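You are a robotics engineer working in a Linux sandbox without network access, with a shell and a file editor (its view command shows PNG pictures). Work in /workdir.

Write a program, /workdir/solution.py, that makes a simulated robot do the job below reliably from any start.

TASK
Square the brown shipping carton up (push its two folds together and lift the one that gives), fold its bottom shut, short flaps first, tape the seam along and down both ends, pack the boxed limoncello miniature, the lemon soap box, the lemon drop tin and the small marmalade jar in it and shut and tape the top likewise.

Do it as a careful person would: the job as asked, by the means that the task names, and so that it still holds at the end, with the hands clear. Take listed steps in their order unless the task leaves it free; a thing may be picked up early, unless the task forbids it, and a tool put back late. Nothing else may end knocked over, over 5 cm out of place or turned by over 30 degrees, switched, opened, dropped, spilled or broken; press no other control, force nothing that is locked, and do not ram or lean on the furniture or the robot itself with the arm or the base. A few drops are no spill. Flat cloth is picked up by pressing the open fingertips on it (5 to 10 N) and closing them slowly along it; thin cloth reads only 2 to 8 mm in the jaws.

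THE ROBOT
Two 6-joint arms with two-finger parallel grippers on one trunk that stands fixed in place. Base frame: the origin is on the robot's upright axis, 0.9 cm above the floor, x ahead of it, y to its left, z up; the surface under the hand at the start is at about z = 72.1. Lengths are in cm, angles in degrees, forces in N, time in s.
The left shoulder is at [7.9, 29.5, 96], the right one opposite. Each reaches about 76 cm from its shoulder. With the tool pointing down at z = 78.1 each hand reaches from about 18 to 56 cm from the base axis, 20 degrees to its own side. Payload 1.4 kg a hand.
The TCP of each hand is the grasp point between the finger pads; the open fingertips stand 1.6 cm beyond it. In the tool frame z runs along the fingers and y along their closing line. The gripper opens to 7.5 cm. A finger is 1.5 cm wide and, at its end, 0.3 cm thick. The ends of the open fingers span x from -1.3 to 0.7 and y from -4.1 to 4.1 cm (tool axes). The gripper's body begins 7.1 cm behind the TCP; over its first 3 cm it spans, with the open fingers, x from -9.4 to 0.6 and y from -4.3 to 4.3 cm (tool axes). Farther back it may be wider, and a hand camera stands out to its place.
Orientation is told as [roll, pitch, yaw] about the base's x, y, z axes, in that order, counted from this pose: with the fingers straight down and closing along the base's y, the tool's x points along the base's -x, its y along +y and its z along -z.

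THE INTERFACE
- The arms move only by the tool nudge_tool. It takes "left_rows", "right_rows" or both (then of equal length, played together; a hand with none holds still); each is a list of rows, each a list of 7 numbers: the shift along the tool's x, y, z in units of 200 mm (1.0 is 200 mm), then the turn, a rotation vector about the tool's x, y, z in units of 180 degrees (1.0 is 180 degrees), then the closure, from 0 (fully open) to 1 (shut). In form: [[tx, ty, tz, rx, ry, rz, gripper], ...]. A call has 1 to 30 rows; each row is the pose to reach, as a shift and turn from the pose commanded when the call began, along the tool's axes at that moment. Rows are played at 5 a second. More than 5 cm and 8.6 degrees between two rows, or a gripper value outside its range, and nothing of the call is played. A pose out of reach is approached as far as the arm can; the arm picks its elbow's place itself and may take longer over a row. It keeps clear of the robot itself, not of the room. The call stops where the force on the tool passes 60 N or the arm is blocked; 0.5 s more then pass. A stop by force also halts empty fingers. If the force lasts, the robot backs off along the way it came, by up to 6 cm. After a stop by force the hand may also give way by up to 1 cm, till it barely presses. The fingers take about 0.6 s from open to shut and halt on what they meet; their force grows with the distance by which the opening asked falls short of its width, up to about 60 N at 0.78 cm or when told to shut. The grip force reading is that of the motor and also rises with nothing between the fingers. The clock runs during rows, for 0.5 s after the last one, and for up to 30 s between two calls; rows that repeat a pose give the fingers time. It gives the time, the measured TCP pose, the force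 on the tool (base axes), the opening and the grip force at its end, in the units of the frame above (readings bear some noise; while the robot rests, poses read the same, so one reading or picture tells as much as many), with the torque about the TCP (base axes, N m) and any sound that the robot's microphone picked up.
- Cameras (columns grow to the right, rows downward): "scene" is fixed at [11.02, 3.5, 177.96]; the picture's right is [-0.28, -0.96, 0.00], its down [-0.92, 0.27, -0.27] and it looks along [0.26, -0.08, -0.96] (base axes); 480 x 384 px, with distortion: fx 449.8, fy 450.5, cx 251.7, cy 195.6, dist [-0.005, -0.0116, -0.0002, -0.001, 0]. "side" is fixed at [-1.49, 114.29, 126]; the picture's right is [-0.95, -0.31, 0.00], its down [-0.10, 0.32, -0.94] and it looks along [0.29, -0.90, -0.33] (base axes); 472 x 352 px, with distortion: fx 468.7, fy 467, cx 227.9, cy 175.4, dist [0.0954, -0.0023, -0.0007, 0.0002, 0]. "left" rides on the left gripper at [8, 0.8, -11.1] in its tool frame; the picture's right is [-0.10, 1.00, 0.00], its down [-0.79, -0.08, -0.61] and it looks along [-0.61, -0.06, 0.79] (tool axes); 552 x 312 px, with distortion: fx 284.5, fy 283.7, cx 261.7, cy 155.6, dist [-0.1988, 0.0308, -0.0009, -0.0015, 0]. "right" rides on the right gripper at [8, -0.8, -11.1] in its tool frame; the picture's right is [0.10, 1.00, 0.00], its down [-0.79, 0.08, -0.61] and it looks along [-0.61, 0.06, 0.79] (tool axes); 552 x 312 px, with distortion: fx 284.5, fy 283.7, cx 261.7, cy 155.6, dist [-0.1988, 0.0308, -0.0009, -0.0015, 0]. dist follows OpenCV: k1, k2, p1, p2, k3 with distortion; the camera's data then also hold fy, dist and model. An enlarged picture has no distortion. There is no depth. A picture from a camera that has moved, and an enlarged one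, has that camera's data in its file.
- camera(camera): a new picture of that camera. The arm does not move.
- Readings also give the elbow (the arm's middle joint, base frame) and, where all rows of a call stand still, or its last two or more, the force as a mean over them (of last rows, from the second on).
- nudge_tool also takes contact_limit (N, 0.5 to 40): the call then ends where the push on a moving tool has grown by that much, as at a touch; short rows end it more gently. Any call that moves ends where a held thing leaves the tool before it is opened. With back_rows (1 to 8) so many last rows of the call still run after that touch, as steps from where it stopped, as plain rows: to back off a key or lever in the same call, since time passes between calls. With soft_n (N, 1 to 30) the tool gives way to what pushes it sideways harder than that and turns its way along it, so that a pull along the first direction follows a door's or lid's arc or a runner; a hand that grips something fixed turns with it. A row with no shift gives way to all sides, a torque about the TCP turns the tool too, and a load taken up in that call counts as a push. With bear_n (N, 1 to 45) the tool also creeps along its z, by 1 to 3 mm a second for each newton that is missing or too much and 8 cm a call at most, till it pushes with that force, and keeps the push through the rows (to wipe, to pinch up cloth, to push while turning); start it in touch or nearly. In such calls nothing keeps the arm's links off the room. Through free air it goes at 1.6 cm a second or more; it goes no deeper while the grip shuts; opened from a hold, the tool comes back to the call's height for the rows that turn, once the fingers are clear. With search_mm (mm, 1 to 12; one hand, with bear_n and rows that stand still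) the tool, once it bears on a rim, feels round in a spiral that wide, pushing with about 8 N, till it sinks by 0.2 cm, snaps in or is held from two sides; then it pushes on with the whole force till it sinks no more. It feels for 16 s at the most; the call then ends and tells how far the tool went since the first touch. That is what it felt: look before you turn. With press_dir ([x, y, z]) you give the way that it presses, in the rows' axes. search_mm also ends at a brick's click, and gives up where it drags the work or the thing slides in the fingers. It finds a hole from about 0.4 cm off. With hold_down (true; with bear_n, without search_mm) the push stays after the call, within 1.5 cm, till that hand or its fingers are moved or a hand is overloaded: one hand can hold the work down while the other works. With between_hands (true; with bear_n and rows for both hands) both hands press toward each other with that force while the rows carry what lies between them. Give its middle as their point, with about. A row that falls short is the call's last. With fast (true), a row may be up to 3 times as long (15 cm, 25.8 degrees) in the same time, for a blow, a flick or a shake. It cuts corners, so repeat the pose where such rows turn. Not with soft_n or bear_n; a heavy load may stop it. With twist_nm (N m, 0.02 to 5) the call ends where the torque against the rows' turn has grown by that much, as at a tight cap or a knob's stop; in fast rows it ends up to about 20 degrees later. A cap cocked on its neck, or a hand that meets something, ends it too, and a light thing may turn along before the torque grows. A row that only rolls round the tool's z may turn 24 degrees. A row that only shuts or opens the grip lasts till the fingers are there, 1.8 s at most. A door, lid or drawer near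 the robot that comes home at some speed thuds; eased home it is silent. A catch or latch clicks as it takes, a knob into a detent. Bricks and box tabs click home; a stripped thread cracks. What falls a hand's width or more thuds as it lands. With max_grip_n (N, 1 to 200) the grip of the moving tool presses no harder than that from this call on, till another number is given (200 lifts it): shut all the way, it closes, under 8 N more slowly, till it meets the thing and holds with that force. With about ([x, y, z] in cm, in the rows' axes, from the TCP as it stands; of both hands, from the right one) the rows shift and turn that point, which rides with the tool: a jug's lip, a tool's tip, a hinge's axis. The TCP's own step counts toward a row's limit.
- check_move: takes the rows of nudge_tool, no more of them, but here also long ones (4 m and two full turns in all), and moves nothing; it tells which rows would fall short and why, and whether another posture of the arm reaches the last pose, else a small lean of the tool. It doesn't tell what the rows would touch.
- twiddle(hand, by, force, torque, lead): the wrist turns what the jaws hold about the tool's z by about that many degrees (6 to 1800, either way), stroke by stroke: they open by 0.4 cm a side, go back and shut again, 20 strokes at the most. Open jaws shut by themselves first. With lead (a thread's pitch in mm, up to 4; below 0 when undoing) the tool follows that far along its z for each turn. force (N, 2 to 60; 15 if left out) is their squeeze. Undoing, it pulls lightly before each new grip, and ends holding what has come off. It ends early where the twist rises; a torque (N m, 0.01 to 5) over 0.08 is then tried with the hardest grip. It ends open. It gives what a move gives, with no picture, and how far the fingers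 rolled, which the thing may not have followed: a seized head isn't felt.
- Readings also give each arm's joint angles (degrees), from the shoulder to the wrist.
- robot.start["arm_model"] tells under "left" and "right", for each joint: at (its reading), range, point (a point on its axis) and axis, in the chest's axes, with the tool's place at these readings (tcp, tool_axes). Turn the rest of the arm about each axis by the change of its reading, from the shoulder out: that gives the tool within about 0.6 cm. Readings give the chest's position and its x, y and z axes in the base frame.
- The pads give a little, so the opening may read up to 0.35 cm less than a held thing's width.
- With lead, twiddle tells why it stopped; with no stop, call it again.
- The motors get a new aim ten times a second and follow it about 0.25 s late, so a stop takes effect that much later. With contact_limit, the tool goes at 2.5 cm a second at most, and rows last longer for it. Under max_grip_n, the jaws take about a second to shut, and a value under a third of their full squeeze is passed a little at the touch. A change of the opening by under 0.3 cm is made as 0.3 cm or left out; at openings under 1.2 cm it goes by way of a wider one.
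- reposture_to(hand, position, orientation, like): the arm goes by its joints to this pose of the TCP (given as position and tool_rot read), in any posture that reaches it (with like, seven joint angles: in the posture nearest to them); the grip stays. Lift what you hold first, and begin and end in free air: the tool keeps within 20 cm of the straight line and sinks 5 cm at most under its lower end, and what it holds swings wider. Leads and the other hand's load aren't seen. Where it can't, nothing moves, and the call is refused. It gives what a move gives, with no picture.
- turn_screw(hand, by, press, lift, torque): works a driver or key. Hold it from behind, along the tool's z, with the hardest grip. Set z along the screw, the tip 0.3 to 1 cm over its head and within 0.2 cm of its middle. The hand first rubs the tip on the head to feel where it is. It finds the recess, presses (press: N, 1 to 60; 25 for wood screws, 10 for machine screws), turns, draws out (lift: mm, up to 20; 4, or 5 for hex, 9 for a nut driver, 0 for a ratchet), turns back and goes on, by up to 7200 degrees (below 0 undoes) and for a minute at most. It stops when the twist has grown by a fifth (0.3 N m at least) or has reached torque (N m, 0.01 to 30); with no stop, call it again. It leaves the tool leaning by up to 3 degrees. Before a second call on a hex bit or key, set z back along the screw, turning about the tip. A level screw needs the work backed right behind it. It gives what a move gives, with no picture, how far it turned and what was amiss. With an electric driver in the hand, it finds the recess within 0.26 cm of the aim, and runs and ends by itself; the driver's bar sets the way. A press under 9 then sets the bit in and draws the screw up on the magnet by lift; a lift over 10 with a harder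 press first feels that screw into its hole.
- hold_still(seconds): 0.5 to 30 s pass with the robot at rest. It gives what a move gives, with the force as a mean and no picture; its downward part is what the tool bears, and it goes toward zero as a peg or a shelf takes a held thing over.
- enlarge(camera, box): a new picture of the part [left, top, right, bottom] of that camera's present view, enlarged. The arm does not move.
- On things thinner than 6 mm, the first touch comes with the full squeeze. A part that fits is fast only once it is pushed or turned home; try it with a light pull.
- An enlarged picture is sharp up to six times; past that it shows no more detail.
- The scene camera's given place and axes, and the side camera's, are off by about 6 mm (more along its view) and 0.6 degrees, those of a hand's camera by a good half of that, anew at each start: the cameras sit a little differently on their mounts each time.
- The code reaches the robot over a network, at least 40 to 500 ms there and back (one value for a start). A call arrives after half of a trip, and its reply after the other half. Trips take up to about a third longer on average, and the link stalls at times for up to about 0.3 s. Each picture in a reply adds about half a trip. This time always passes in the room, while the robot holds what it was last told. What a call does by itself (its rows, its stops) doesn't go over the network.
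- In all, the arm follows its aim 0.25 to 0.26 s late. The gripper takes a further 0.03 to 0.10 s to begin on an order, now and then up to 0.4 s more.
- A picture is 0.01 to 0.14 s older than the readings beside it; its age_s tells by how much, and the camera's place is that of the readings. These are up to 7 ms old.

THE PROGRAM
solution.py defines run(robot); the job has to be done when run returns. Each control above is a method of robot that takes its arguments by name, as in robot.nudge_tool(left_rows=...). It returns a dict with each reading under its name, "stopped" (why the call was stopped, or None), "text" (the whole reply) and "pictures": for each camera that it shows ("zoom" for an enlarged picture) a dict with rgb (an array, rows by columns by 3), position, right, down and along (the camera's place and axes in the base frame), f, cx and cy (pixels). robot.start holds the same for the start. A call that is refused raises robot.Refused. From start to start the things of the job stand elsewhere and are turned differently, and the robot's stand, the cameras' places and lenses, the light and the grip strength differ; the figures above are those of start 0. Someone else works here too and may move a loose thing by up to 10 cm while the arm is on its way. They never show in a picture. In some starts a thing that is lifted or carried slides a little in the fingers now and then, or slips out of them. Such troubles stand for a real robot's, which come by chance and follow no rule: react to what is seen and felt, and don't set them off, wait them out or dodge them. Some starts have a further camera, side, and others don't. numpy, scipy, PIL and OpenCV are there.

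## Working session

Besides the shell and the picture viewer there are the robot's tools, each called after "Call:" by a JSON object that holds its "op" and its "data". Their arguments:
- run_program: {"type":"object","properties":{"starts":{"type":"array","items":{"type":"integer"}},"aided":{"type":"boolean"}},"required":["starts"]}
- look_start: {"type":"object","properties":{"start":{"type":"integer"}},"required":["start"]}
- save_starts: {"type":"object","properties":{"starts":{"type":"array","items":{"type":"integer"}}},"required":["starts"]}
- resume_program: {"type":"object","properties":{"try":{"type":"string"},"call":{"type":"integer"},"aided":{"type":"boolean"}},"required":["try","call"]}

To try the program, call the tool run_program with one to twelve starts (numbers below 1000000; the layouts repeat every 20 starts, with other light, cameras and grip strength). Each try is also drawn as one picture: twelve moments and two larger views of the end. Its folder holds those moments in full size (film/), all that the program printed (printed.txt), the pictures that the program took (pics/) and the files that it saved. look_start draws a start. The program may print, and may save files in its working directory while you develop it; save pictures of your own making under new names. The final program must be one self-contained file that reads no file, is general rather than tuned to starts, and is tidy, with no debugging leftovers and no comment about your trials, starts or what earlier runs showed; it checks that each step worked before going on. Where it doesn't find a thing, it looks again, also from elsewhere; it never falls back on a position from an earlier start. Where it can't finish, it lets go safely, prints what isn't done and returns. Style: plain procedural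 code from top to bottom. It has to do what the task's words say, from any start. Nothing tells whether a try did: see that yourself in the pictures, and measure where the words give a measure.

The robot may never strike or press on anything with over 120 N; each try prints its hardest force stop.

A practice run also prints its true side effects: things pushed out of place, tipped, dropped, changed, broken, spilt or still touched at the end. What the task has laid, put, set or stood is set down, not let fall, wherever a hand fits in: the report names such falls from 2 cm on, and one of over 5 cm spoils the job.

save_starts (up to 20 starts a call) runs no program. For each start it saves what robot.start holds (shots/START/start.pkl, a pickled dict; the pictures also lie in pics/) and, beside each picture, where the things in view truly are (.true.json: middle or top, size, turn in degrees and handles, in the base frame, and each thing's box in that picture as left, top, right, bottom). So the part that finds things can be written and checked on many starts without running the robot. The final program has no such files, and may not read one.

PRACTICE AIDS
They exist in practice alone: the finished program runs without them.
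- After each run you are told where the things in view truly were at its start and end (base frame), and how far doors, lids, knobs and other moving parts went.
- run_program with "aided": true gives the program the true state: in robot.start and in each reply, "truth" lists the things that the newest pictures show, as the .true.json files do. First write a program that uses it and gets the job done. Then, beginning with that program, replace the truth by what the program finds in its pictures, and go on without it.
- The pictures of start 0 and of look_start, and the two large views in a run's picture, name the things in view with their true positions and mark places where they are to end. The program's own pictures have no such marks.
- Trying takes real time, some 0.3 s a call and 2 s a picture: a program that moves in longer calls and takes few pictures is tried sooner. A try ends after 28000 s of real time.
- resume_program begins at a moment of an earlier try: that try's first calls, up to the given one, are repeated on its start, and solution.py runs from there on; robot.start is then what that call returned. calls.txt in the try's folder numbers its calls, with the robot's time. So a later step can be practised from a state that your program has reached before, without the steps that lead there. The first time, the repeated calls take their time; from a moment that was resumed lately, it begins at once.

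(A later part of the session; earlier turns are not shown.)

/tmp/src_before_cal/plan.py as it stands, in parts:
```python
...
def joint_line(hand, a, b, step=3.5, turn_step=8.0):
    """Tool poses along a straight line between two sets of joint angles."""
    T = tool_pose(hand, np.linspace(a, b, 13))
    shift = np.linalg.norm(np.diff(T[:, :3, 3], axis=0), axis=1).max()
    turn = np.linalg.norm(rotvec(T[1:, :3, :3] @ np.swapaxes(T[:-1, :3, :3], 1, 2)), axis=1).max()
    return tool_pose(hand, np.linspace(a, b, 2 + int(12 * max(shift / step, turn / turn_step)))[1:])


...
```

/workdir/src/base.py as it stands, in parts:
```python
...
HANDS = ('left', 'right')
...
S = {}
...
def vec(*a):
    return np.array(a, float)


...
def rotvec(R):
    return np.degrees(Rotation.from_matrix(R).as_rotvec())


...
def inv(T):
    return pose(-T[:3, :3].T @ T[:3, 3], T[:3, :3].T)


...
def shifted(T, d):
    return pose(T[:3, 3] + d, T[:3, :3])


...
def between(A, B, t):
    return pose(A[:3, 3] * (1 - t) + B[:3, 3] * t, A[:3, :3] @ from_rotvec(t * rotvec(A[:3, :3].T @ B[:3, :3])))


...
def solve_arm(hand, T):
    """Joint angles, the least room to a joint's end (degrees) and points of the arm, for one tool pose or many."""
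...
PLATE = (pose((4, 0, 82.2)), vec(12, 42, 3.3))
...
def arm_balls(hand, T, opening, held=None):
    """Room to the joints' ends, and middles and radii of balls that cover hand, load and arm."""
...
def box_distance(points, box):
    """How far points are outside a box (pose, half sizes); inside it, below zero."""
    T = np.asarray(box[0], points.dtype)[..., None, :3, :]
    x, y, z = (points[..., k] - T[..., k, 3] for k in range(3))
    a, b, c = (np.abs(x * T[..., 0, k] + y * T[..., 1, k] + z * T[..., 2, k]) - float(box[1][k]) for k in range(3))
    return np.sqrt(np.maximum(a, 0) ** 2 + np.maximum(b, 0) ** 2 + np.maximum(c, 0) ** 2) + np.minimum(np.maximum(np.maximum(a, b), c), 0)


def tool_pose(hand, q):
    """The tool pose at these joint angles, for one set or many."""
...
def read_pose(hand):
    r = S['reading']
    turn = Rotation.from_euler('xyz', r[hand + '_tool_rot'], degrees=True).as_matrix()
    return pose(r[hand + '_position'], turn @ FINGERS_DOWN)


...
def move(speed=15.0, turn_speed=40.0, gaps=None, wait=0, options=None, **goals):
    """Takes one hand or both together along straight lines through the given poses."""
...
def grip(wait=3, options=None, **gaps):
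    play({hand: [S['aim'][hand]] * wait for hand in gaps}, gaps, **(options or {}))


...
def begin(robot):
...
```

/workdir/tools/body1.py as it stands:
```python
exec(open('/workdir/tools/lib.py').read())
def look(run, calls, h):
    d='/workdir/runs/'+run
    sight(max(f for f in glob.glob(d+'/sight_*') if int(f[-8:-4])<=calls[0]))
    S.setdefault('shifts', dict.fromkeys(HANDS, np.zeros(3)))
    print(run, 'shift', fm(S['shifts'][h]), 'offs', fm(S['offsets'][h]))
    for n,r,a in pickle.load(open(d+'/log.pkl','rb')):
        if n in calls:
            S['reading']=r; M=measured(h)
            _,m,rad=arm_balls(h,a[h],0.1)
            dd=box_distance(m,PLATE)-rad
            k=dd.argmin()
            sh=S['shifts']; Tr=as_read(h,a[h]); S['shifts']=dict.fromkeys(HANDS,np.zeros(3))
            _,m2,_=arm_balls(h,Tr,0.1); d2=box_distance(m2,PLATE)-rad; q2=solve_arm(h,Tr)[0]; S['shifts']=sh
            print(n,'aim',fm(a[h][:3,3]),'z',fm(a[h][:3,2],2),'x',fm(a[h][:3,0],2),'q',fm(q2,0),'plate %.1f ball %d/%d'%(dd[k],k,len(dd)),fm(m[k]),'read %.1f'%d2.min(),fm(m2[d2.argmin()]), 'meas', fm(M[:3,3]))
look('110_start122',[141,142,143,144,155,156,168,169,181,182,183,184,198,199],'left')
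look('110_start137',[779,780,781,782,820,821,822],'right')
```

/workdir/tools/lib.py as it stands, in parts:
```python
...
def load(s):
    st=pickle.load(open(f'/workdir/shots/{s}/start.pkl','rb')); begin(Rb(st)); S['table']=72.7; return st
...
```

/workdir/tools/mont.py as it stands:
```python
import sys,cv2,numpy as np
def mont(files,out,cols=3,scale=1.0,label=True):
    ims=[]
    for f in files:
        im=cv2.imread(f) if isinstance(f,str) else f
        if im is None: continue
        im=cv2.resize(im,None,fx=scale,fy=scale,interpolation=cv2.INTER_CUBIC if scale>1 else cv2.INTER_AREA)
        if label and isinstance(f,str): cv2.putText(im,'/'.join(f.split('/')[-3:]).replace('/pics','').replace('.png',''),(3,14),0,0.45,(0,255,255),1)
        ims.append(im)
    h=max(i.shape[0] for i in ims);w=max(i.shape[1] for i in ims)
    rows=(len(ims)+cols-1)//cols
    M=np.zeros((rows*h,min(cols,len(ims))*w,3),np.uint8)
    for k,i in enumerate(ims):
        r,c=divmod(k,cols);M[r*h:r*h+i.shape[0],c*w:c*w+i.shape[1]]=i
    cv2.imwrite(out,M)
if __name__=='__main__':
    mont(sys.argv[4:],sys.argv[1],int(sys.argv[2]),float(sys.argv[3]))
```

View /workdir/runs/110_start128/film.png

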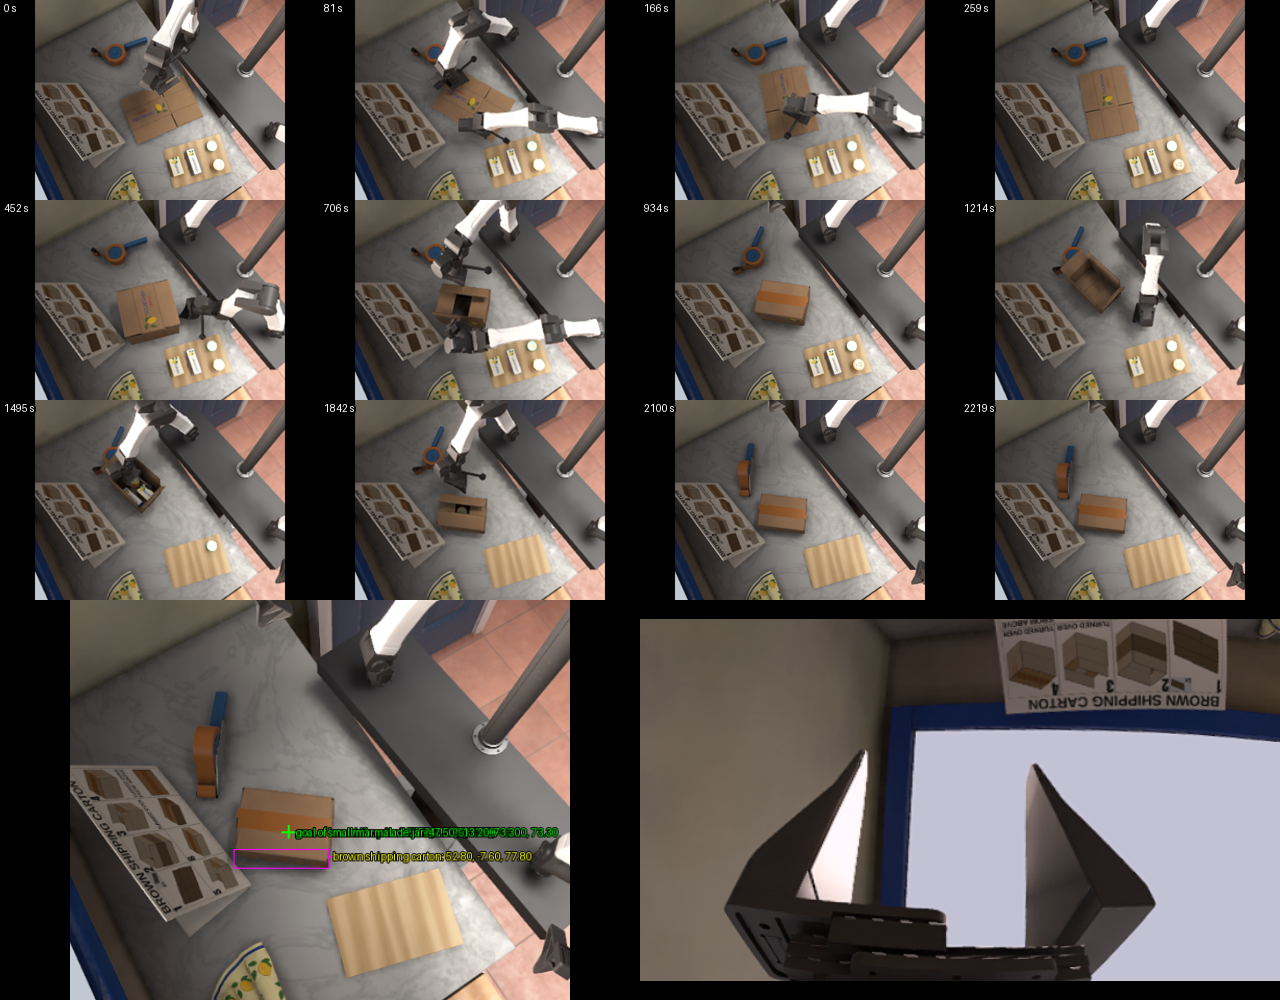

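```bash
cd /workdir && ls -d runs/09*_start* runs/1*_start* | wc -l; grep -B3 -A1 "slipped out\|left the tool" runs/09*/log.txt runs/1*/log.txt 2>/dev/null | grep -v "take \|close " | cut -c1-210 | head -90; ls runs/*/log.txt | wc -l
```

```text
86
runs/095_start0/log.txt-   check every row is in reach
runs/095_start0/log.txt-[221] pair (2 4 5) 17/17: (43 -13 -43) a87 (64 67) sh0.65 | a87 lb=65 rb=64
runs/095_start0/log.txt-[228] crease r 2.1/2.1: (42 -12 -45) a87  sh0.61 | a88 lb=82 rb=64
runs/095_start0/log.txt:   [231] stopped in row 5 (right hand): the held thing left the tool; the commanded pose is now the measured one
runs/095_start0/log.txt-[238] crease r 2.1/2.1: (43 -13 -42) a88  sh0.55 WIDE6 | a88 lb=82 rb=95
--
runs/095_start0/log.txt-[752] bend: (44 -17 -80) a88 (28 -24) sh0.56 | a87 lt=28 rt=-26
runs/095_start0/log.txt-[763] bend: (44 -17 -80) a88 (28 31) sh0.53 WIDE7 | a87 lt=28 rt=29
runs/095_start0/log.txt-[801] pair (3 5 8) 15/15: (44 -17 -79) a89 (63 61) sh0.48 WIDE11 | a88 lt=86 rt=60
runs/095_start0/log.txt:   [804] stopped in row 6 (right hand): the held thing left the tool; the commanded pose is now the measured one
runs/095_start0/log.txt-[811] crease r 2.1/2.1: (44 -18 -79) a88  sh0.47 WIDE12 | a88 lt=86
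--
runs/095_start9/log.txt:   [711] stopped in row 1 (left hand): the held thing left the tool; the commanded pose is now the measured one
runs/095_start9/log.txt-   grip 4.87/6 at l (0.97 0.04 0.63)(0 0 1) gap 4.87 at l (-0.73 -0.19 0.68)(-1 1 0)
--
runs/095_start9/log.txt-[780] pack_thing: (40 -26 -80) a88  sh0.72 | a87 
runs/095_start9/log.txt:   grip 5.82/14 at r (-0.17 0.41 1.68)(1 -1 3)    [790] heard: thud | stopped in row 8 (right hand): the held thing left the tool; the commanded pose is now the measured one
runs/095_start9/log.txt-   seek jar scene 0.52 (42.2 -1.4 71.4) 120 0.0 1
--
runs/096_start2/log.txt-[480] pack_thing: (43 -28 -80) a87  sh0.79 | a87 
runs/096_start2/log.txt:   [492] heard: crack | stopped in row 1 (right hand): the held thing left the tool; the commanded pose is now the measured one
runs/096_start2/log.txt:   grip 3.70/3 at r (-0.34 -0.45 1.28)(0 -1 1)    [515] stopped in row 6 (right hand): the held thing left the tool; the commanded pose is now the measured one
runs/096_start2/log.txt-   seek limoncello scene 0.49 (60.4 -7.4 73.0) 70 0.0 2
--
runs/096_start2/log.txt:   grip 5.28/4 at r (0.27 -0.07 0.43)(0 -0 1)    [671] stopped in row 1 (right hand): the held thing left the tool; the commanded pose is now the measured one
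runs/096_start2/log.txt-gap 5.11 at r (-0.62 0.00 0.93)(-0 1 2)
--
runs/097_start9/log.txt:   [625] stopped in row 1 (left hand): the held thing left the tool; the commanded pose is now the measured one
runs/097_start9/log.txt-   grip 3.66/3 at l (-0.90 -0.05 0.83)(-0 0 -0) gap 3.66 at l (-0.81 -0.04 0.92)(1 -1 0)
runs/097_start9/log.txt-[641] pack_thing: (40 -26 -81) a88  sh0.69 | a87 
runs/097_start9/log.txt:   [673] stopped in row 1 (right hand): the held thing left the tool; the commanded pose is now the measured one
runs/097_start9/log.txt:   [674] stopped in row 3 (right hand): the held thing left the tool; the commanded pose is now the measured one
runs/097_start9/log.txt-   grip 3.67/4 at r (-0.53 -0.35 0.84)(0 2 -1) gap 3.67 at r (0.28 0.35 1.20)(-1 0 0)
--
runs/097_start9/log.txt-[804] pack_thing: (40 -26 -81) a88  sh0.71 | a87 
runs/097_start9/log.txt:   grip 6.04/12 at r (-0.07 0.21 1.20)(2 2 1)    [815] heard: thud | stopped in row 8 (right hand): the held thing left the tool; the commanded pose is now the measured one
runs/097_start9/log.txt-   [816] heard: crash
--
runs/099_start10/log.txt-[206] bend: (45 -15 -42) a87 (31 -0) sh0.66 | a87 lb=27 rb=-0
runs/099_start10/log.txt-[216] bend: (45 -15 -40) a87 (30 29) sh0.65 | a87 lb=27 rb=29
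runs/099_start10/log.txt-[255] pair (2 -0 4 -0 6 1) 16/16: (45 -15 -40) a87 (71 67) sh0.66 | a87 lb=68 rb=65
runs/099_start10/log.txt:   [258] stopped in row 4 (right hand): the held thing left the tool; the commanded pose is now the measured one
runs/099_start10/log.txt-[264] crease r 2.0/2.1: (44 -14 -41) a87  sh0.64 | a87 lb=101
--
runs/099_start10/log.txt-[855] bend: (42 -18 -82) a87 (31 -22) sh0.73 | a87 lt=28 rt=-22
runs/099_start10/log.txt-[865] bend: (43 -18 -82) a87 (31 30) sh0.65 | a87 lt=28 rt=29
runs/099_start10/log.txt-[902] pair (2 -0 4 -0 6 0) 15/15: (43 -18 -81) a87 (63 63) sh0.67 | a87 lt=62 rt=61
runs/099_start10/log.txt:   [905] stopped in row 4 (right hand): the held thing left the tool; the commanded pose is now the measured one
runs/099_start10/log.txt-[911] crease r 1.9/2.1: (43 -19 -80) a87  sh0.67 | a87 
--
runs/099_start12/log.txt-CHECKPOINT 2 call 241 clock 663.5
runs/099_start12/log.txt-[256] carry r -0.5 3-8 to (44 -28 -120): (44 -27 -119) a85  sh0.66 | a85 
runs/099_start12/log.txt-[275] carry r 0.3 0-9 to (43 -28 -53): (43 -30 -52) a84  sh0.67 | a84 
runs/099_start12/log.txt:   [279] stopped in row 12 (right hand): the held thing left the tool; the commanded pose is now the measured one
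runs/099_start12/log.txt-[288] bend: (46 -29 -50) a84 (4 -1) sh0.44 WIDE46 | a85 ft=-25 lb=-0 rb=1
--
runs/099_start13/log.txt-[537] pack_thing: (43 -29 -80) a90  sh0.65 | a89 
runs/099_start13/log.txt:   grip 4.11/5 at r (0.20 -0.07 0.78)(1 0 -0)    [567] stopped in row 3 (right hand): the held thing left the tool; the commanded pose is now the measured one
runs/099_start13/log.txt-gap 3.89 at r (0.31 0.48 1.98)(-2 -1 6)
--
runs/099_start13/log.txt-[627] pack_thing: (43 -29 -80) a90  sh0.63 | a89 
runs/099_start13/log.txt:   grip 5.13/4 at r (-0.59 -0.12 0.58)(1 3 2)    [658] stopped in row 6 (right hand): the held thing left the tool; the commanded pose is now the measured one
runs/099_start13/log.txt-[665] pack_thing: (43 -29 -80) a90  sh0.65 | a89 
--
runs/099_start13/log.txt-[794] bend: (38 -28 -85) a90 (28 -23) sh0.62 | a89 lt=28 rt=-25
runs/099_start13/log.txt-[804] bend: (38 -28 -84) a90 (28 31) sh0.56 | a89 lt=28 rt=28
runs/099_start13/log.txt-[839] pair (3 0 6 -1 6 2) 15/15: (38 -27 -85) a90 (61 61) sh0.61 | a89 lt=58 rt=59
runs/099_start13/log.txt:   [842] stopped in row 5 (right hand): the held thing left the tool; the commanded pose is now the measured one
runs/099_start13/log.txt-[848] crease r 2.1/2.1: (38 -27 -84) a90  sh0.62 | a89 
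--
runs/099_start14/log.txt-[194] bend: (44 -16 -46) a86 (31 0) sh0.75 | a86 lb=28 rb=-0
runs/099_start14/log.txt-[204] bend: (44 -15 -46) a86 (30 29) sh0.71 | a86 lb=28 rb=28
runs/099_start14/log.txt-[243] pair (4 -0 4 -1 6 1) 16/16: (45 -16 -45) a87 (69 65) sh0.70 | a87 lb=67 rb=64
runs/099_start14/log.txt:   [246] stopped in row 4 (right hand): the held thing left the tool; the commanded pose is now the measured one
runs/099_start14/log.txt-[252] crease r 1.9/2.1: (43 -14 -46) a88  sh0.70 | a87 lb=94
--
runs/099_start14/log.txt:   [610] stopped in row 1 (left hand): the held thing left the tool; the commanded pose is now the measured one
runs/099_start14/log.txt-   grip 5.21/6 at l (0.99 -0.10 0.29)(-1 -0 0) gap 5.21 at l (-0.59 0.19 0.47)(-1 2 -1)
--
runs/099_start16/log.txt:   grip 3.87/5 at l (-0.37 0.00 0.77)(-0 1 -1)    [553] stopped in row 6 (left hand): the held thing left the tool; the commanded pose is now the measured one
runs/099_start16/log.txt-[560] pack_thing: (42 -28 -80) a90  sh0.79 | a89 
runs/099_start16/log.txt:   [594] stopped in row 1 (right hand): the held thing left the tool; the commanded pose is now the measured one
runs/099_start16/log.txt-   grip 4.00/9 at r (0.53 0.13 1.18)(2 2 0) gap 3.87 at r (-0.59 0.68 1.87)(-0 -2 5)
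--
runs/099_start16/log.txt-[615] pack_thing: (42 -28 -80) a90  sh0.76 | a89 
runs/099_start16/log.txt:   [644] stopped in row 1 (right hand): the held thing left the tool; the commanded pose is now the measured one
runs/099_start16/log.txt-   grip 5.10/6 at r (0.99 -0.03 0.39)(1 2 1) gap 5.10 at r (-0.89 -0.08 0.97)(-1 -1 1)
--
runs/099_start16/log.txt:   grip 5.10/13 at l (0.32 -0.79 0.31)(0 -1 2)    [725] stopped in row 29 (left hand): the held thing left the tool; the commanded pose is now the measured one
runs/099_start16/log.txt-[732] pack_thing: (42 -28 -79) a90  sh0.72 | a89 
99
```

```bash
cd /workdir && cat src/spot.py | cut -c1-200; grep -l "left the tool" runs/*/printed.txt | tr '\n' ' '
```

```text
# ---------------------------------------------------------------- knowing things by their looks

GOODS = {'limoncello': vec(11.4, 3.8, 3.8), 'soap box': vec(7.9, 5.0, 3.0), 'tin': vec(5.6, 5.6, 3.0), 'jar': vec(5.2, 5.2, 4.1)}
SQUARE, ROUND = CUBE[::2, :2], np.array([toward(a)[:2] for a in range(0, 360, 15)])
GREY, WOOD, CARD, WHITE, INK = (150, 150, 150), (195, 160, 120), (180, 140, 95), (235, 232, 220), (160, 165, 190)
SHEET_SLOPE = rot((1, 0, 0), 62)


def prism(colour, shape, x, y, length, width, *heights):
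    return colour, np.array([(x + a * length / 2, y + b * width / 2, z) for a, b in shape for z in heights])


def lemon(x, y, z, size):
    leaves = [((75, 125, 65), *leaf) for leaf in ((-1, 1, 1, 0.55), (-1.13, -0.13, 0.55, 0.9), (0.43, 0.7, 0.9, 0.55), (0.6, 0.3, 0.35, 0.75))]
    return [prism(colour, ROUND, x + size * a, y + size * b, size * length, size * width, z)
            for colour, a, b, length, width in leaves + [((228, 202, 60), 0, 0, 1.15, 1.6)]]


def faces(name, shape, sides, rim, border, motif, words):
    """How one of the goods may look: with its label up, with that lost in glare, upside down, and on its side."""
    length, width, z = GOODS[name]
    body = prism(sides, shape, 0, 0, length, width, 0, z)
    label = [prism(WHITE, shape, 0, 0, length - 2 * border, width - 2 * border, z), prism(INK, SQUARE, *words, z), *lemon(*motif[:2], z, motif[2])]
    fallen = [(colour, points[:, (0, 2, 1)] + (0, -z / 2, width / 2)) for colour, points in (body, prism(rim, shape, 0, 0, length, width, z - 1, z))]
    return [[body, prism(rim, shape, 0, 0, length, width, z), *label], [body, prism((255, 255, 255), shape, 0, 0, length - 0.4, width - 0.4, z)],
            [body], fallen]


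LOOKS = {  # the size of a search cell, and for each look the painted parts from below up
    'limoncello': (0.25, *faces('limoncello', SQUARE, (50, 62, 115), (70, 90, 165), 0.2, (-3.45, -0.15, 1), (1.45, 0, 6.1, 0.8))),
    'soap box': (0.25, *faces('soap box', SQUARE, (150, 128, 50), (232, 205, 80), 0.2, (-2.2, -0.2, 1.33), (1.05, 0, 4.2, 1.1))),
    'tin': (0.25, *faces('tin', ROUND, (48, 92, 55), (62, 128, 75), 0.56, (0.3, 0.43, 1), (0, -1.16, 2.7, 0.5))),
    'jar': (0.25, *faces('jar', ROUND, (175, 112, 45), (210, 172, 90), 0.6, (0.26, 0.4, 0.9), (0, -1, 2.4, 0.45))),
    'gun': (0.5, [prism((45, 80, 135), SQUARE, -12.3, -2.75, 13, 2.6, 1.6, 4.2), prism((120, 88, 62), ROUND, 9.2, -3.5, 1.8, 2.2, 1, 5),
                  prism((150, 92, 42), ROUND, 0, 0, 10.9, 10.9, 0.7, 5.5), prism((195, 120, 55), ROUND, 0, 0, 10.9, 10.9, 5.5),
                  prism((52, 90, 145), ROUND, 0, 0, 7.6, 7.6, 5.5), prism((45, 45, 48), ROUND, 10.6, -6.15, 2.4, 2.4, 1, 5.5)]),
    'flat carton': (1, [prism(CARD, SQUARE, 0, 0, LENGTH + WIDTH, HEIGHT + 2 * FLAP, 1), *lemon(1.4, -0.6, 1, 2.9),
                        prism((135, 112, 118), SQUARE, 10.2, 0.8, 12, 1.8, 1)]
                    + [prism((70, 55, 40), SQUARE, -3.3, y, 0.6, FLAP, 1) for y in (-8.8, 8.8)]),
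    'board': (1, [prism(WOOD, SQUARE, 0, 0, 19, 28, 0.85)]),
    'leaflet': (1, [(colour, points @ SHEET_SLOPE.T) for colour, points in [prism((175, 175, 170), SQUARE, 0, 15, 42, 30, 0)] + [
        prism((110, 88, 62), ROUND, x, y, 9.4, width, 0) for x in (-15, -5, 5, 15) for y, width in ((19, 10), (6.3, 7.5))]])}


def tints(rgb):
    return np.log(cv2.GaussianBlur(np.asarray(rgb, np.float32), (0, 0), 0.7) + 20) @ np.float32([[0.2, 1, 0], [0.2, -1, 1], [0.2, 0, -1]])


def likeness(image, seen, pattern, mask):
    """The correlation of a pattern with the seen part of an image, at each place."""
    pattern = (pattern - pattern[mask > 0].mean(0)) * mask[..., None]
    energy, count = (pattern ** 2).sum(-1), sum_over(seen, mask) + 1
    ours, theirs = np.dstack([sum_over(seen, pattern[..., c]) for c in range(3)]), sum_over(image, mask)
    common = sum(sum_over(image[..., c], pattern[..., c]) for c in range(3)) - (ours * theirs).sum(-1) / count
    spreads = sum_over(seen, energy) - (ours ** 2).sum(-1) / count, sum_over((image ** 2).sum(-1), mask) - (theirs ** 2).sum(-1) / count
    return common / np.sqrt((0.85 * spreads[0] + 0.25 * energy.sum()) * (spreads[1] + 0.05 * energy.sum()))


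def match(view, name, parts, middle, reach, cell, yaws, scales):
    """Paints a thing as the view would show it, and slides that over the view; gives the best likeness, its pose and the parts."""
    ground = WOOD if name in GOODS and middle[2] > S['table'] + 0.4 else GREY
    level, eye = middle + parts[-1][1][:, 2].mean() * UP, view['pose'][:3, 3]
    size = int(1.2 * max(np.linalg.norm(points, axis=1).max() for _, points in parts) / cell) + 5
    steps = np.arange(-size - int(reach / cell), size + int(reach / cell) + 1) * cell
    grid = level + np.stack(np.meshgrid(steps, steps, 0.0), -1)[:, :, 0]
    pixels = project(view, grid)[0]
    seen = (sample(view['hidden'], pixels, 1) == 0).astype(np.float32)
    soft = cv2.GaussianBlur(view['rgb'], (0, 0), 0.4 * cell * view['focal'][0] / np.linalg.norm(level - eye))
    image, best = tints(sample(soft, pixels, 128)) * seen[..., None], (-1, pose(middle), parts)
    for yaw in yaws:
        for scale in scales:
            pattern, mask = np.full((2 * size + 1, 2 * size + 1, 3), ground, np.uint8), np.zeros((2 * size + 1,) * 2, np.uint8)
            for colour, points in parts:
                rays = at(pose(middle, scale * rot(UP, yaw)), points) - eye
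                outline = cv2.convexHull((16 * (size + (eye + rays * (level - eye)[2] / rays[:, 2:] - level)[:, :2] / cell)).round().astype(np.int32))
                cv2.fillConvexPoly(pattern, outline, colour, cv2.LINE_8, 4)
                cv2.fillConvexPoly(mask, outline, 1, cv2.LINE_8, 4)
            mask = ndimage.distance_transform_edt(mask == 0) * cell <= 2.5 * LOOKS[name][0]
            score = likeness(image, seen, tints(pattern), mask.astype(np.float32)) * (np.linalg.norm(grid - level, axis=-1) <= reach)
            if score.max() > best[0]:
                best = score.max(), pose(grid.reshape(-1, 3)[score.argmax()] - level + middle, rot(UP, yaw)), parts
    return best


def spot(view, name, middles, reach, yaws=range(0, 360, 10)):
    """Seeks a thing round points of its support; gives how like it the best find is (1 at most), its pose and its look."""
    (cell, *looks), finds = LOOKS[name], []
    for parts, doubt in zip(looks, (0, 0.1, 0.12, 0.17)):
        G = max((match(view, name, parts, middle, reach, cell, yaws, [1]) for middle in middles), key=lambda find: find[0])[1]
        for step, scales in [(3, (0.95, 1, 1.05))] if name in GOODS else [(3, [1]), (0.8, [1])]:
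            score, G, _ = match(view, name, parts, G[:3, 3], 4 * cell, cell / 3, heading(G[:3, 0]) + step * np.arange(-3, 4), scales)
        finds.append((score - doubt, G, parts))
        if score - doubt > 0.68:
            break
    return max(finds, key=lambda find: find[0])
runs/040_start15/printed.txt runs/062_start15/printed.txt runs/064_start15/printed.txt runs/065_start15/printed.txt runs/079_start17/printed.txt 
```

```bash
cd /workdir && grep -H "thud\|crash\|slipped out" runs/09*/log.txt runs/1*/log.txt 2>/dev/null | sed 's/; the commanded pose is now the measured one//; s/runs\///; s/\/log.txt//' | cut -c1-190; echo; grep -n -B6 -A6 "Trouble" runs/110_start135/log.txt | cut -c1-220;  grep -n -B5 -A8 "Trouble" runs/110_start121/log.txt | cut -c1-220
```

```text
095_start9:   grip 5.82/14 at r (-0.17 0.41 1.68)(1 -1 3)    [790] heard: thud | stopped in row 8 (right hand): the held thing left the tool
097_start9:   grip 6.04/12 at r (-0.07 0.21 1.20)(2 2 1)    [815] heard: thud | stopped in row 8 (right hand): the held thing left the tool
097_start9:   [816] heard: crash
099_start18:Trouble: a thing slipped out of the right hand
099_start5:   [528] heard: thud
110_start128:Trouble: a thing slipped out of the right hand
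110_start130:   grip 5.64/11 at r (-0.27 0.14 1.20)(-0 -0 1)    [770] heard: thud | stopped in row 12 (right hand): the held thing left the tool
110_start135:Trouble: a thing slipped out of the right hand

25-   close gun 0.59 (-0.2 -0.3) 1
26-   close gun 0.67 (0.2 -0.3) 2
27-   gun grip 2.19
28-   hold 2.9 share 0.85 aim 12.0 real 5.5 (46 35 81 25 81 -11)
29-   hold 0.8 share 1.00 aim 6.2 real 3.7 (26 65 36 75 22 -76)
30-   check right hand would fall short: row 10, 11, 12, 13, 14, 15, 16 (row 10: the arm would meet the other arm; short by 0.3 cm and 1.0 degrees; another posture of the arm reaches the last pose)
31:Trouble: the arms would meet
32-   FAILED [412] play:351 < move:382 < tape_seam:2023 < tape_end:2136
33-   [423] heard: snap
34-[431] take_stock: (45 -14 -45) a87  sh0.78 | a88 
35-   seam (0.0 0.3 0.4 0.4 0.5 0.5 0.6 0.6 0.6)
36-   close gun 0.67 (0.3 -0.3) 1
37-   gun grip 2.19
--
104-[1025] front (7 -0 11 0) 16/16: (48 -13 -39) a89 (47 24) sh0.85 | a89 bt=47 ft=23
105-[1058] back (7 0 7 0) 14/14: (49 -13 -39) a89 (46 47) sh0.80 | a89 bt=47 ft=45 lt=88
106-CHECKPOINT 6 call 1059 clock 1883.7
107-   close gun 0.67 (0.2 -0.3) 1
108-   gun grip 2.19
109-   [1065] stopped in row 9 (right hand): the held thing left the tool; the commanded pose is now the measured one
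110:Trouble: a thing slipped out of the right hand
111-   FAILED [1066] check_loads:336 < play:362 < move:382 < take_gun:1897 < tape_end:2135
112-[1075] take_stock: (49 -13 -39) a89 (46 47) sh0.82 | a89 bt=47 ft=45 lt=88
113-   gun move [-2.  0.  0.] room 21.4
114-   close gun 0.43 (-0.2 -0.7) 2
115-   close gun 0.67 (0.3 -0.3) 0
116-   gun grip 2.18
31-   close gun 0.69 (0.3 -0.5) 1
32-   gun grip 2.18
33-   hold 2.9 share 0.74 aim 13.2 real 6.3 (58 48 59 28 90 0)
34-   [432] heard: snap
35-   hold 2.3 share 0.85 aim 6.6 real 5.1 (40 59 46 32 43 1)
36:Trouble: the carton gives way to the tape gun
37-   FAILED [437] roll:1951 < tape_seam:2019 < tape_end:2136
38-[454] take_stock: (35 -17 -58) a89  sh0.43 WIDE16 | a88 bb=38 fb=51
39-   seam (-0.0 -0.0 -0.0 -0.3 -0.4 -0.4 -0.0 -0.0 0.1)
40-[458] tape_end: (35 -17 -58) a90 (53 41) sh0.44 WIDE15 | a88 bb=38 fb=51
41-[467] slide_carton: (40 -26 -55) a89  sh0.68 | a88 
42-   close gun 0.68 (0.2 -0.3) 2
43-   gun grip 2.18
44-   hold 2.9 share 0.74 aim 13.1 real 6.2 (60 48 59 28 94 4)
```

```bash
cd /workdir && ls runs/110_start128/pics | tail -60 | grep png | tr '\n' ' '; cat > /tmp/a.py <<'EOF'
exec(open('/workdir/tools/lib.py').read())
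import json
d='/workdir/runs/110_start128'
for f in sorted(glob.glob(d+'/sight_*'))[-8:]:
    V,args,s,T,n=pickle.load(open(f,'rb')); print(n,{k:v for k,v in T['blue tape gun'].items() if k!='box'})
print([k for k in T])
EOF
python3 /tmp/a.py; grep -n "^10[0-3][0-9] " runs/110_start128/calls.txt | tr '\n' ' '; ls runs/110_start128/pics/*.png | wc -l
```

```text
678_zoom.png 679_zoom.png 680_zoom.png 681_zoom.png 683_right.png 714_right.png 717_zoom.png 718_zoom.png 719_zoom.png 721_left.png 739_zoom.png 740_zoom.png 741_zoom.png 743_right.png 764_right.png 767_zoom.png 768_zoom.png 770_right.png 790_right.png 811_zoom.png 821_zoom.png 831_zoom.png 868_zoom.png 877_zoom.png 903_zoom.png 923_zoom.png 959_zoom.png 994_zoom.png 996_zoom.png 998_right.png 905 {'name': 'blue tape gun', 'centre': [39.8, -52.3, 75.5], 'size': [30.7, 12.5, 5.8], 'yaw': 34.0, 'tilt': 0, 'foot_top_z': [72.6, 78.4], 'handles': [[33.1, -59.0, 75.5]], 'call': 816}
939 {'name': 'blue tape gun', 'centre': [39.8, -52.3, 75.5], 'size': [30.7, 12.5, 5.8], 'yaw': 34.0, 'tilt': 0, 'foot_top_z': [72.6, 78.4], 'handles': [[33.1, -59.0, 75.5]], 'call': 816}
1006 {'name': 'blue tape gun', 'centre': [42.5, -56.5, 77.1], 'size': [30.7, 12.5, 5.8], 'yaw': 40.0, 'tilt': 90, 'foot_top_z': [69.2, 85.1], 'handles': [[35.6, -62.4, 74.4]], 'call': 1004}
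1039 {'name': 'blue tape gun', 'centre': [47.9, -50.7, 77.1], 'size': [30.7, 12.5, 5.8], 'yaw': 42.0, 'tilt': 90, 'foot_top_z': [69.2, 85.1], 'handles': [[41.2, -56.8, 74.4]], 'call': 1030}
1058 {'name': 'blue tape gun', 'centre': [48.1, -46.7, 77.1], 'size': [30.7, 12.5, 5.8], 'yaw': 51.0, 'tilt': 90, 'foot_top_z': [69.2, 85.1], 'handles': [[42.4, -53.8, 74.4]], 'call': 1049}
1077 {'name': 'blue tape gun', 'centre': [49.1, -45.7, 77.1], 'size': [30.7, 12.5, 5.8], 'yaw': 50.0, 'tilt': 90, 'foot_top_z': [69.2, 85.1], 'handles': [[43.3, -52.7, 74.4]], 'call': 1068}
1096 {'name': 'blue tape gun', 'centre': [49.2, -45.7, 77.1], 'size': [30.7, 12.5, 5.8], 'yaw': 50.0, 'tilt': 90, 'foot_top_z': [69.2, 85.1], 'handles': [[43.4, -52.7, 74.4]], 'call': 1087}
1115 {'name': 'blue tape gun', 'centre': [49.3, -45.7, 77.1], 'size': [30.7, 12.5, 5.8], 'yaw': 50.0, 'tilt': 90, 'foot_top_z': [69.2, 85.1], 'handles': [[43.4, -52.7, 74.4]], 'call': 1106}
['boxed limoncello miniature', 'carton inside', 'lemon soap box', 'lemon drop tin', 'small marmalade jar', 'terracotta tile', 'carton left bottom flap', 'carton left wall', 'carton front bottom flap', 'carton left top flap', 'carton back bottom flap', 'carton back wall', 'carton front top flap', 'carton back top flap', 'folded blue t-shirt', 'carton right top flap', 'blue tape gun', 'order board', 'carton leaflet', 'carton', 'carton right bottom flap', 'carton right wall', 'lemon print tea towel']
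1000:1000 1978.8 s nudge_tool 1001:1001 1979.7 s nudge_tool 1002:1002 1980.5 s nudge_tool 1003:1003 1982.0 s nudge_tool 1004:1004 1982.9 s nudge_tool 1005:1005 1987.4 s nudge_tool 1006:1006 1987.5 s enlarge 1007:1007 1987.9 s enlarge 1008:1008 1995.9 s nudge_tool 1009:1009 1997.0 s hold_still 1010:1010 1997.3 s camera 1011:1011 2005.1 s nudge_tool 1012:1012 2005.2 s enlarge 1013:1013 2011.2 s nudge_tool 1014:1014 2011.3 s camera 1015:1015 2012.7 s nudge_tool 1016:1016 2018.7 s nudge_tool 1017:1017 2023.6 s nudge_tool 1018:1018 2023.8 s camera 1019:1019 2028.3 s nudge_tool 1020:1020 2029.5 s hold_still 1021:1021 2029.6 s enlarge 1022:1022 2036.5 s nudge_tool 1023:1023 2037.7 s hold_still 1024:1024 2037.8 s camera 1025:1025 2043.2 s nudge_tool 1026:1026 2044.4 s hold_still 1027:1027 2044.5 s camera 1028:1028 2053.2 s nudge_tool 1029:1029 2054.3 s hold_still 1030:1030 2054.4 s camera 1031:1031 2061.0 s nudge_tool 1032:1032 2061.3 s camera 1033:1033 2062.2 s nudge_tool 1034:1034 2063.6 s nudge_tool 1035:1035 2064.4 s nudge_tool 1036:1036 2065.3 s nudge_tool 1037:1037 2066.6 s nudge_tool 1038:1038 2067.4 s nudge_tool 1039:1039 2067.6 s enlarge 146
```

```bash
cd /workdir && ls runs/110_start128/pics | grep "^1[0-9][0-9][0-9].*png" | tr '\n' ' '; python3 - <<'EOF'
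import cv2, numpy as np, glob
fs=['994_zoom','996_zoom','998_right']+[f.split('/')[-1][:-4] for f in sorted(glob.glob('/workdir/runs/110_start128/pics/1???_*.png'))[:9]]
ims=[]
for f in fs:
    im=cv2.imread(f'/workdir/runs/110_start128/pics/{f}.png'); im=cv2.resize(im,(480,int(480*im.shape[0]/im.shape[1]))); o=np.zeros((384,480,3),np.uint8); o[:im.shape[0]]=im[:384]
    cv2.putText(o,f,(5,15),0,0.5,(0,255,0)); ims.append(o)
cv2.imwrite('/tmp/a.png',np.vstack([np.hstack(ims[i:i+4]) for i in range(0,12,4)]))
EOF
```

```text
1054_scene.png 1062_zoom.png 1063_zoom.png 1066_right.png 1068_zoom.png 1070_left.png 1074_right.png 1077_zoom.png 1080_right.png 1083_right.png 1086_right.png 1088_scene.png 1095_zoom.png 1096_zoom.png 1099_right.png 1102_right.png 1105_right.png 1107_scene.png 1114_zoom.png 1115_zoom.png 1118_right.png 1121_right.png 1124_right.png 1126_scene.png 1133_zoom.png 1134_zoom.png 1137_right.png 1140_right.png 1143_right.png 1145_scene.png 1152_zoom.png 1153_zoom.png 1156_right.png 1159_right.png 1162_right.png 1164_scene.png 1171_zoom.png 
```

View /tmp/a.png

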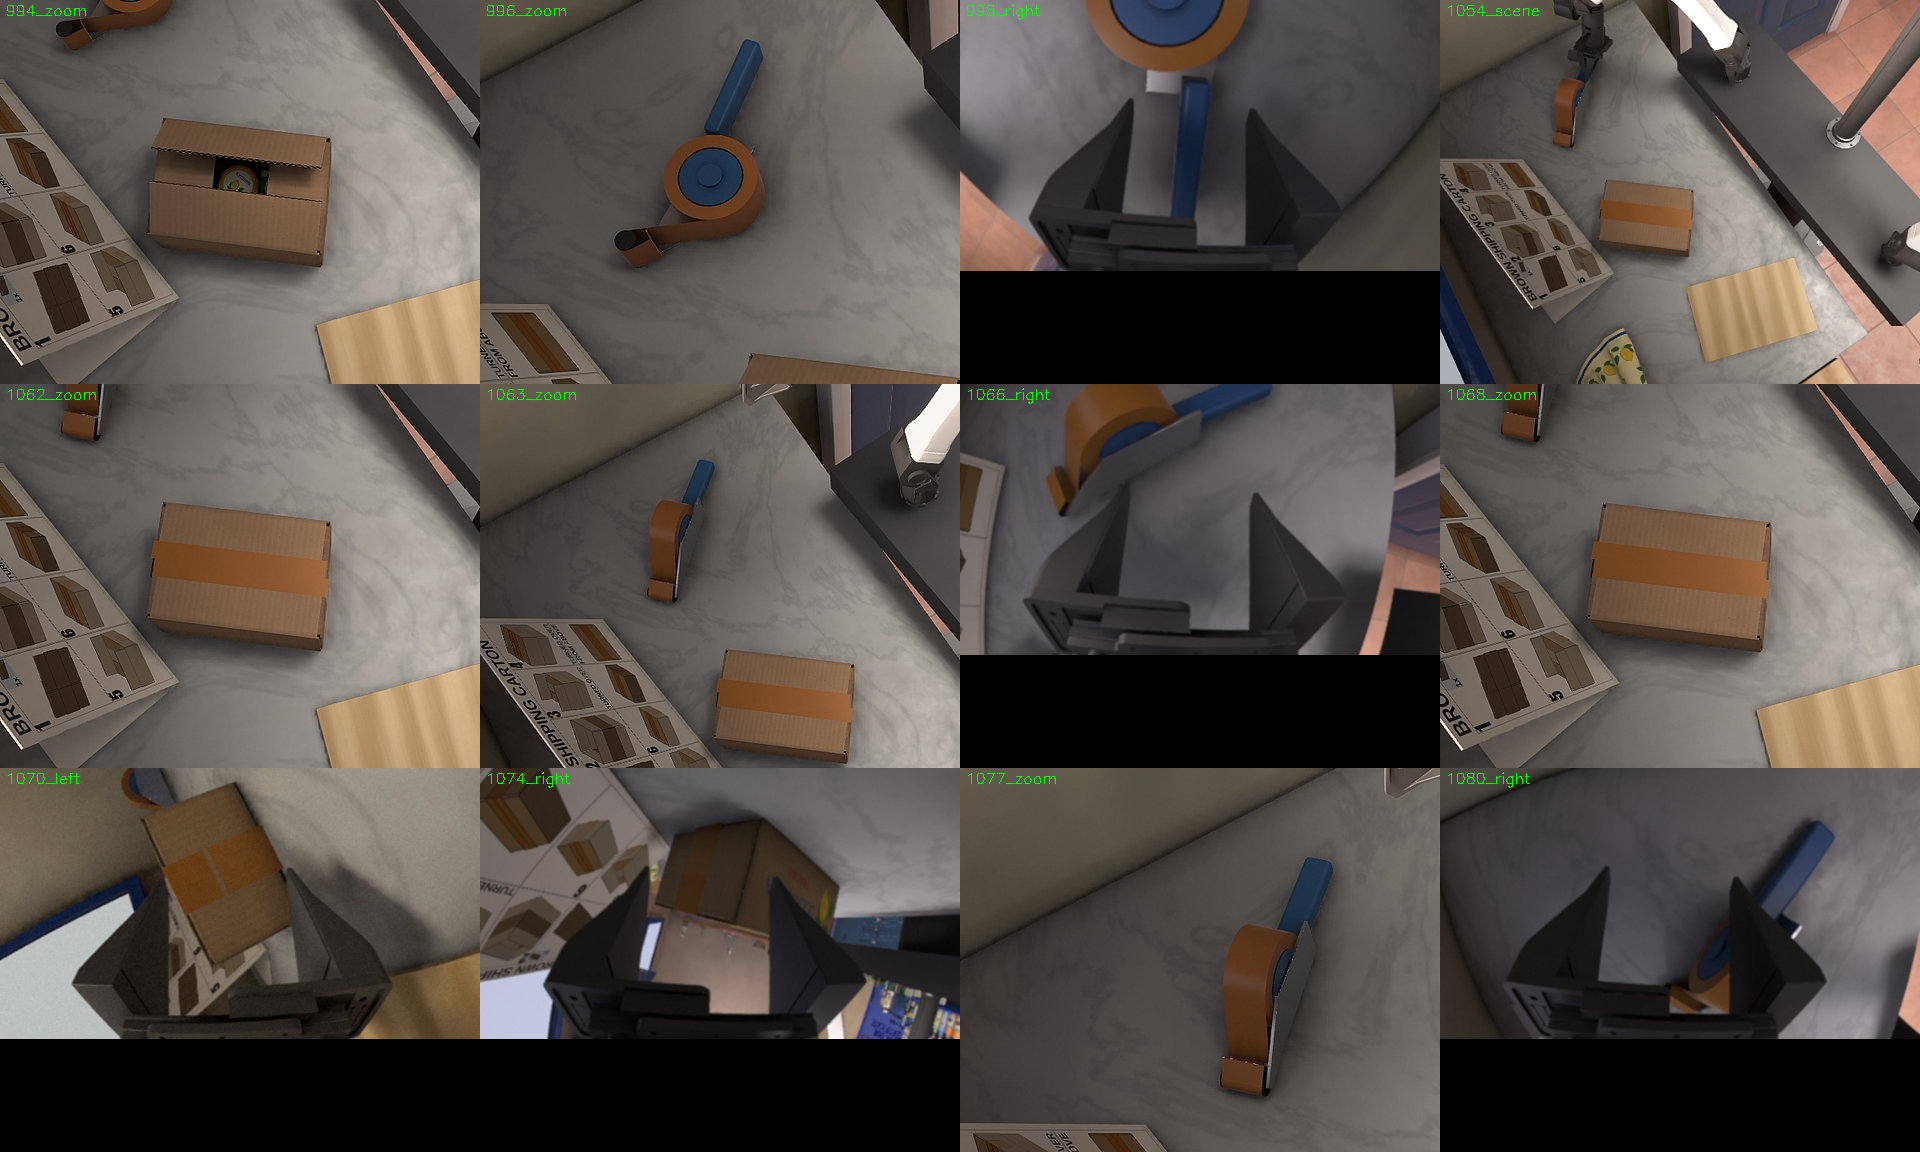

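```bash
cd /workdir && sed -i 's/arm_balls(h,a\[h\],0.1)/arm_balls(h,a[h],gap(h))/; s/arm_balls(h,Tr,0.1)/arm_balls(h,Tr,gap(h))/' tools/body1.py && python3 tools/body1.py | tail -7; cat > exp/body.py <<'EOF'
#use base plan see spot find survey square handle tape close pack main dev
def run(robot):
    import re
    begin(robot)
    dice = np.random.default_rng(1); out = []
    global SAG
    SAG = SAG * 0
    S['aim'] = {h: read_pose(h) for h in HANDS}
    for h in HANDS: move(**{h: list(joint_line(h, solve_arm(h, S['aim'][h])[0], vec(-25, -25, 85, 70, 90, 0)))})
    for opening in (7.5, 0.1):
        grip(left=opening, right=opening, wait=6)
        for h in HANDS:
            q = dice.uniform((-10, 0, 30, -75, 25, -110), (85, 95, 165, 80, 155, 110), (200000, 6))
            T = tool_pose(h, q)
            _, m, r = arm_balls(h, T, opening)
            d = (box_distance(m, PLATE) - r).min(1)
            ok = (d > 4.5) & (d < 5.5) & (T[:, 2, 3] < 90) & (T[:, 2, 3] > 66) & (T[:, 0, 3] > 19) & (T[:, 2, 2] < -0.3) & (np.abs(solve_arm(h, T)[0] - q).max(1) < 1)
            n = 0
            for A in T[ok]:
                path = np.array([shifted(A, vec(-0.25, 0, -0.08) * k) for k in range(26)])
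                if solve_arm(h, path)[1].min() < 4: continue
                lead = [between(S['sent'][h], shifted(A, (8, 0, 12)), 0.5), shifted(A, (8, 0, 12))]
                steps = inv(S['sent'][h]) @ np.array(lead + list(path))
                rows = np.column_stack([steps[:, :3, 3] / 20, rotvec(steps[:, :3, :3]) / 180, np.full(len(steps), 1 - opening / 7.5)]).tolist()
                try: text = robot.check_move(**{h + '_rows': rows})['text']
                except robot.Refused as e: continue
                out.append((h, opening, path, text)); n += 1
                if n >= 70: break
    pickle.dump(out, open('body.pkl', 'wb'))
    print(out[0][3], out[5][3])
EOF
python3 tools/build.py exp/body.py
```

```text
779 aim (25.6 17.4 81.4) z (-0.20 0.22 -0.96) x (0.36 -0.89 -0.28) q (67 63 44 63 72 -49) plate 3.9 ball 20/61 (20.7 18.9 86.8) read 3.1 (19.6 19.3 87.3) meas (25.1 17.3 81.3)
780 aim (26.1 17.6 79.0) z (-0.19 0.22 -0.96) x (0.35 -0.89 -0.28) q (66 65 46 59 72 -49) plate 3.5 ball 30/61 (20.1 21.7 87.7) read 2.8 (19.6 20.6 86.6) meas (25.5 17.6 79.1)
781 aim (25.6 15.8 74.0) z (-0.26 0.07 -0.96) x (0.34 -0.93 -0.16) q (66 81 26 73 72 -49) plate 2.9 ball 30/61 (20.1 21.3 82.3) read 1.7 (18.9 21.4 83.0) meas (25.3 17.2 77.2)
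782 aim (25.3 17.2 77.2) z (-0.24 0.15 -0.96) x (0.34 -0.91 -0.23) q (67 73 34 68 71 -49) plate 2.5 ball 30/61 (19.7 21.9 85.8) read 1.5 (18.5 22.0 86.5) meas (25.2 17.2 77.4)
820 aim (24.8 17.2 78.8) z (-0.22 0.18 -0.96) x (0.31 -0.92 -0.24) q (67 67 43 62 72 -46) plate 2.6 ball 30/61 (19.2 22.0 87.4) read 1.7 (18.6 20.7 86.4) meas (25.0 17.0 79.0)
821 aim (24.6 17.1 75.2) z (-0.23 0.14 -0.96) x (0.30 -0.93 -0.21) q (67 74 37 64 72 -45) plate 2.1 ball 30/61 (19.3 22.3 83.7) read 0.8 (18.0 22.4 84.4) meas (24.8 17.0 77.6)
822 aim (24.8 17.0 77.6) z (-0.22 0.17 -0.96) x (0.30 -0.92 -0.23) q (67 69 42 62 72 -45) plate 2.2 ball 30/61 (19.3 22.0 86.1) read 1.3 (18.1 22.1 86.8) meas (24.8 17.0 77.6)
!! DUPLICATE [] MISSING ['SEE_LEGS']
```

Call:
{"op": "run_program", "data": {"starts": [122], "aided": true}}

```text
start 122: the program ran to its end; ended at 99 s after 284 calls; force stops 0; side effects: none; picture: runs/111_start122/film.png
truly, at the start (base frame, cm): brown shipping carton middle [34.8, -30.1, 72.5], turned -95.0 degrees; boxed limoncello miniature middle [58.3, -7.5, 75.1], turned 59.0 degrees; brown shipping carton inside top [30.3, -29.8, 80.2], turned -95.0 degrees; lemon soap box middle [64.9, -11.8, 74.7], turned 59.0 degrees; lemon drop tin middle [47.7, -5.9, 74.6], turned 56.0 degrees; small marmalade jar middle [52.9, 1.9, 75.1], turned 56.0 degrees; brown shipping carton back wall middle [33.5, -45.1, 73.4], turned to 178.0 degrees (shut 90.0, open 0.0); brown shipping carton back bottom flap middle [24.6, -44.3, 73.4], turned to 0.0 degrees (shut 90.0, open 0.0); brown shipping carton front bottom flap middle [25.9, -29.4, 72.5], turned to 0.0 degrees (shut 90.0, open 0.0); brown shipping carton left wall middle [35.1, -26.6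, 73.2], turned to 2.0 degrees (shut 90.0, open 0.0); brown shipping carton left bottom flap middle [26.6, -25.9, 73.2], turned to 0.0 degrees (shut 90.0, open 0.0); brown shipping carton back top flap middle [42.3, -45.8, 73.4], turned to 0.0 degrees (shut 90.0, open 0.0); brown shipping carton front top flap middle [43.6, -30.9, 72.5], turned to 0.0 degrees (shut 90.0, open 0.0); terracotta tile middle [54.9, 40.3, 72.8], turned 78.0 degrees; brown shipping carton left top flap middle [43.5, -27.4, 73.2], turned to 0.0 degrees (shut 90.0, open 0.0); folded blue t-shirt middle [73.6, 35.2, 77.5], turned -102.0 degrees
truly, at the end (base frame, cm): brown shipping carton middle [34.8, -30.1, 72.5], turned -95.0 degrees; boxed limoncello miniature middle [58.3, -7.5, 75.1], turned 59.0 degrees; brown shipping carton inside top [30.3, -29.8, 80.2], turned -95.0 degrees; lemon soap box middle [64.9, -11.8, 74.7], turned 59.0 degrees; lemon drop tin middle [47.7, -5.9, 74.6], turned 56.0 degrees; small marmalade jar middle [52.9, 1.9, 75.1], turned 56.0 degrees
truly, parts that move: brown shipping carton back wall turns from 90 (shut) to 0 (open) degrees: 178 at the start, 178 to 178 on the way, 178 at the end; brown shipping carton back bottom flap turns from 90 (shut) to 0 (open) degrees: 0 at the start, 0 to 0 on the way, 0 at the end; brown shipping carton front bottom flap turns from 90 (shut) to 0 (open) degrees: 0 at the start, 0 to 0 on the way, 0 at the end; brown shipping carton left wall turns from 90 (shut) to 0 (open) degrees: 2 at the start, 2 to 2 on the way, 2 at the end; brown shipping carton left bottom flap turns from 90 (shut) to 0 (open) degrees: 0 at the start, 0 to 0 on the way, 0 at the end; brown shipping carton back top flap turns from 90 (shut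) to 0 (open) degrees: 0 at the start, 0 to 0 on the way, 0 at the end; brown shipping carton front top flap turns from 90 (shut) to 0 (open) degrees: 0 at the start, 0 to 0 on the way, 0 at the end; brown shipping carton left top flap turns from 90 (shut) to 0 (open) degrees: 0 at the start, 0 to 0 on the way, 0 at the end
left hand would fall short: row 2, 20, 21, 22, 23, 24, 25, 26, 27, 28 (row 2: the arm can't take that pose from this posture; short by 0.5 cm and 1.0 degrees; no clear posture reaches the last pose from here) left hand would fall short: row 25, 26, 27, 28 (row 25: the arm would meet the robot's body; short by 0.4 cm and 0.0 degrees; no clear posture reaches the last pose from here; it does with the tool turned by [11.0, 10.0, 4.0] degrees about the base axes)
```

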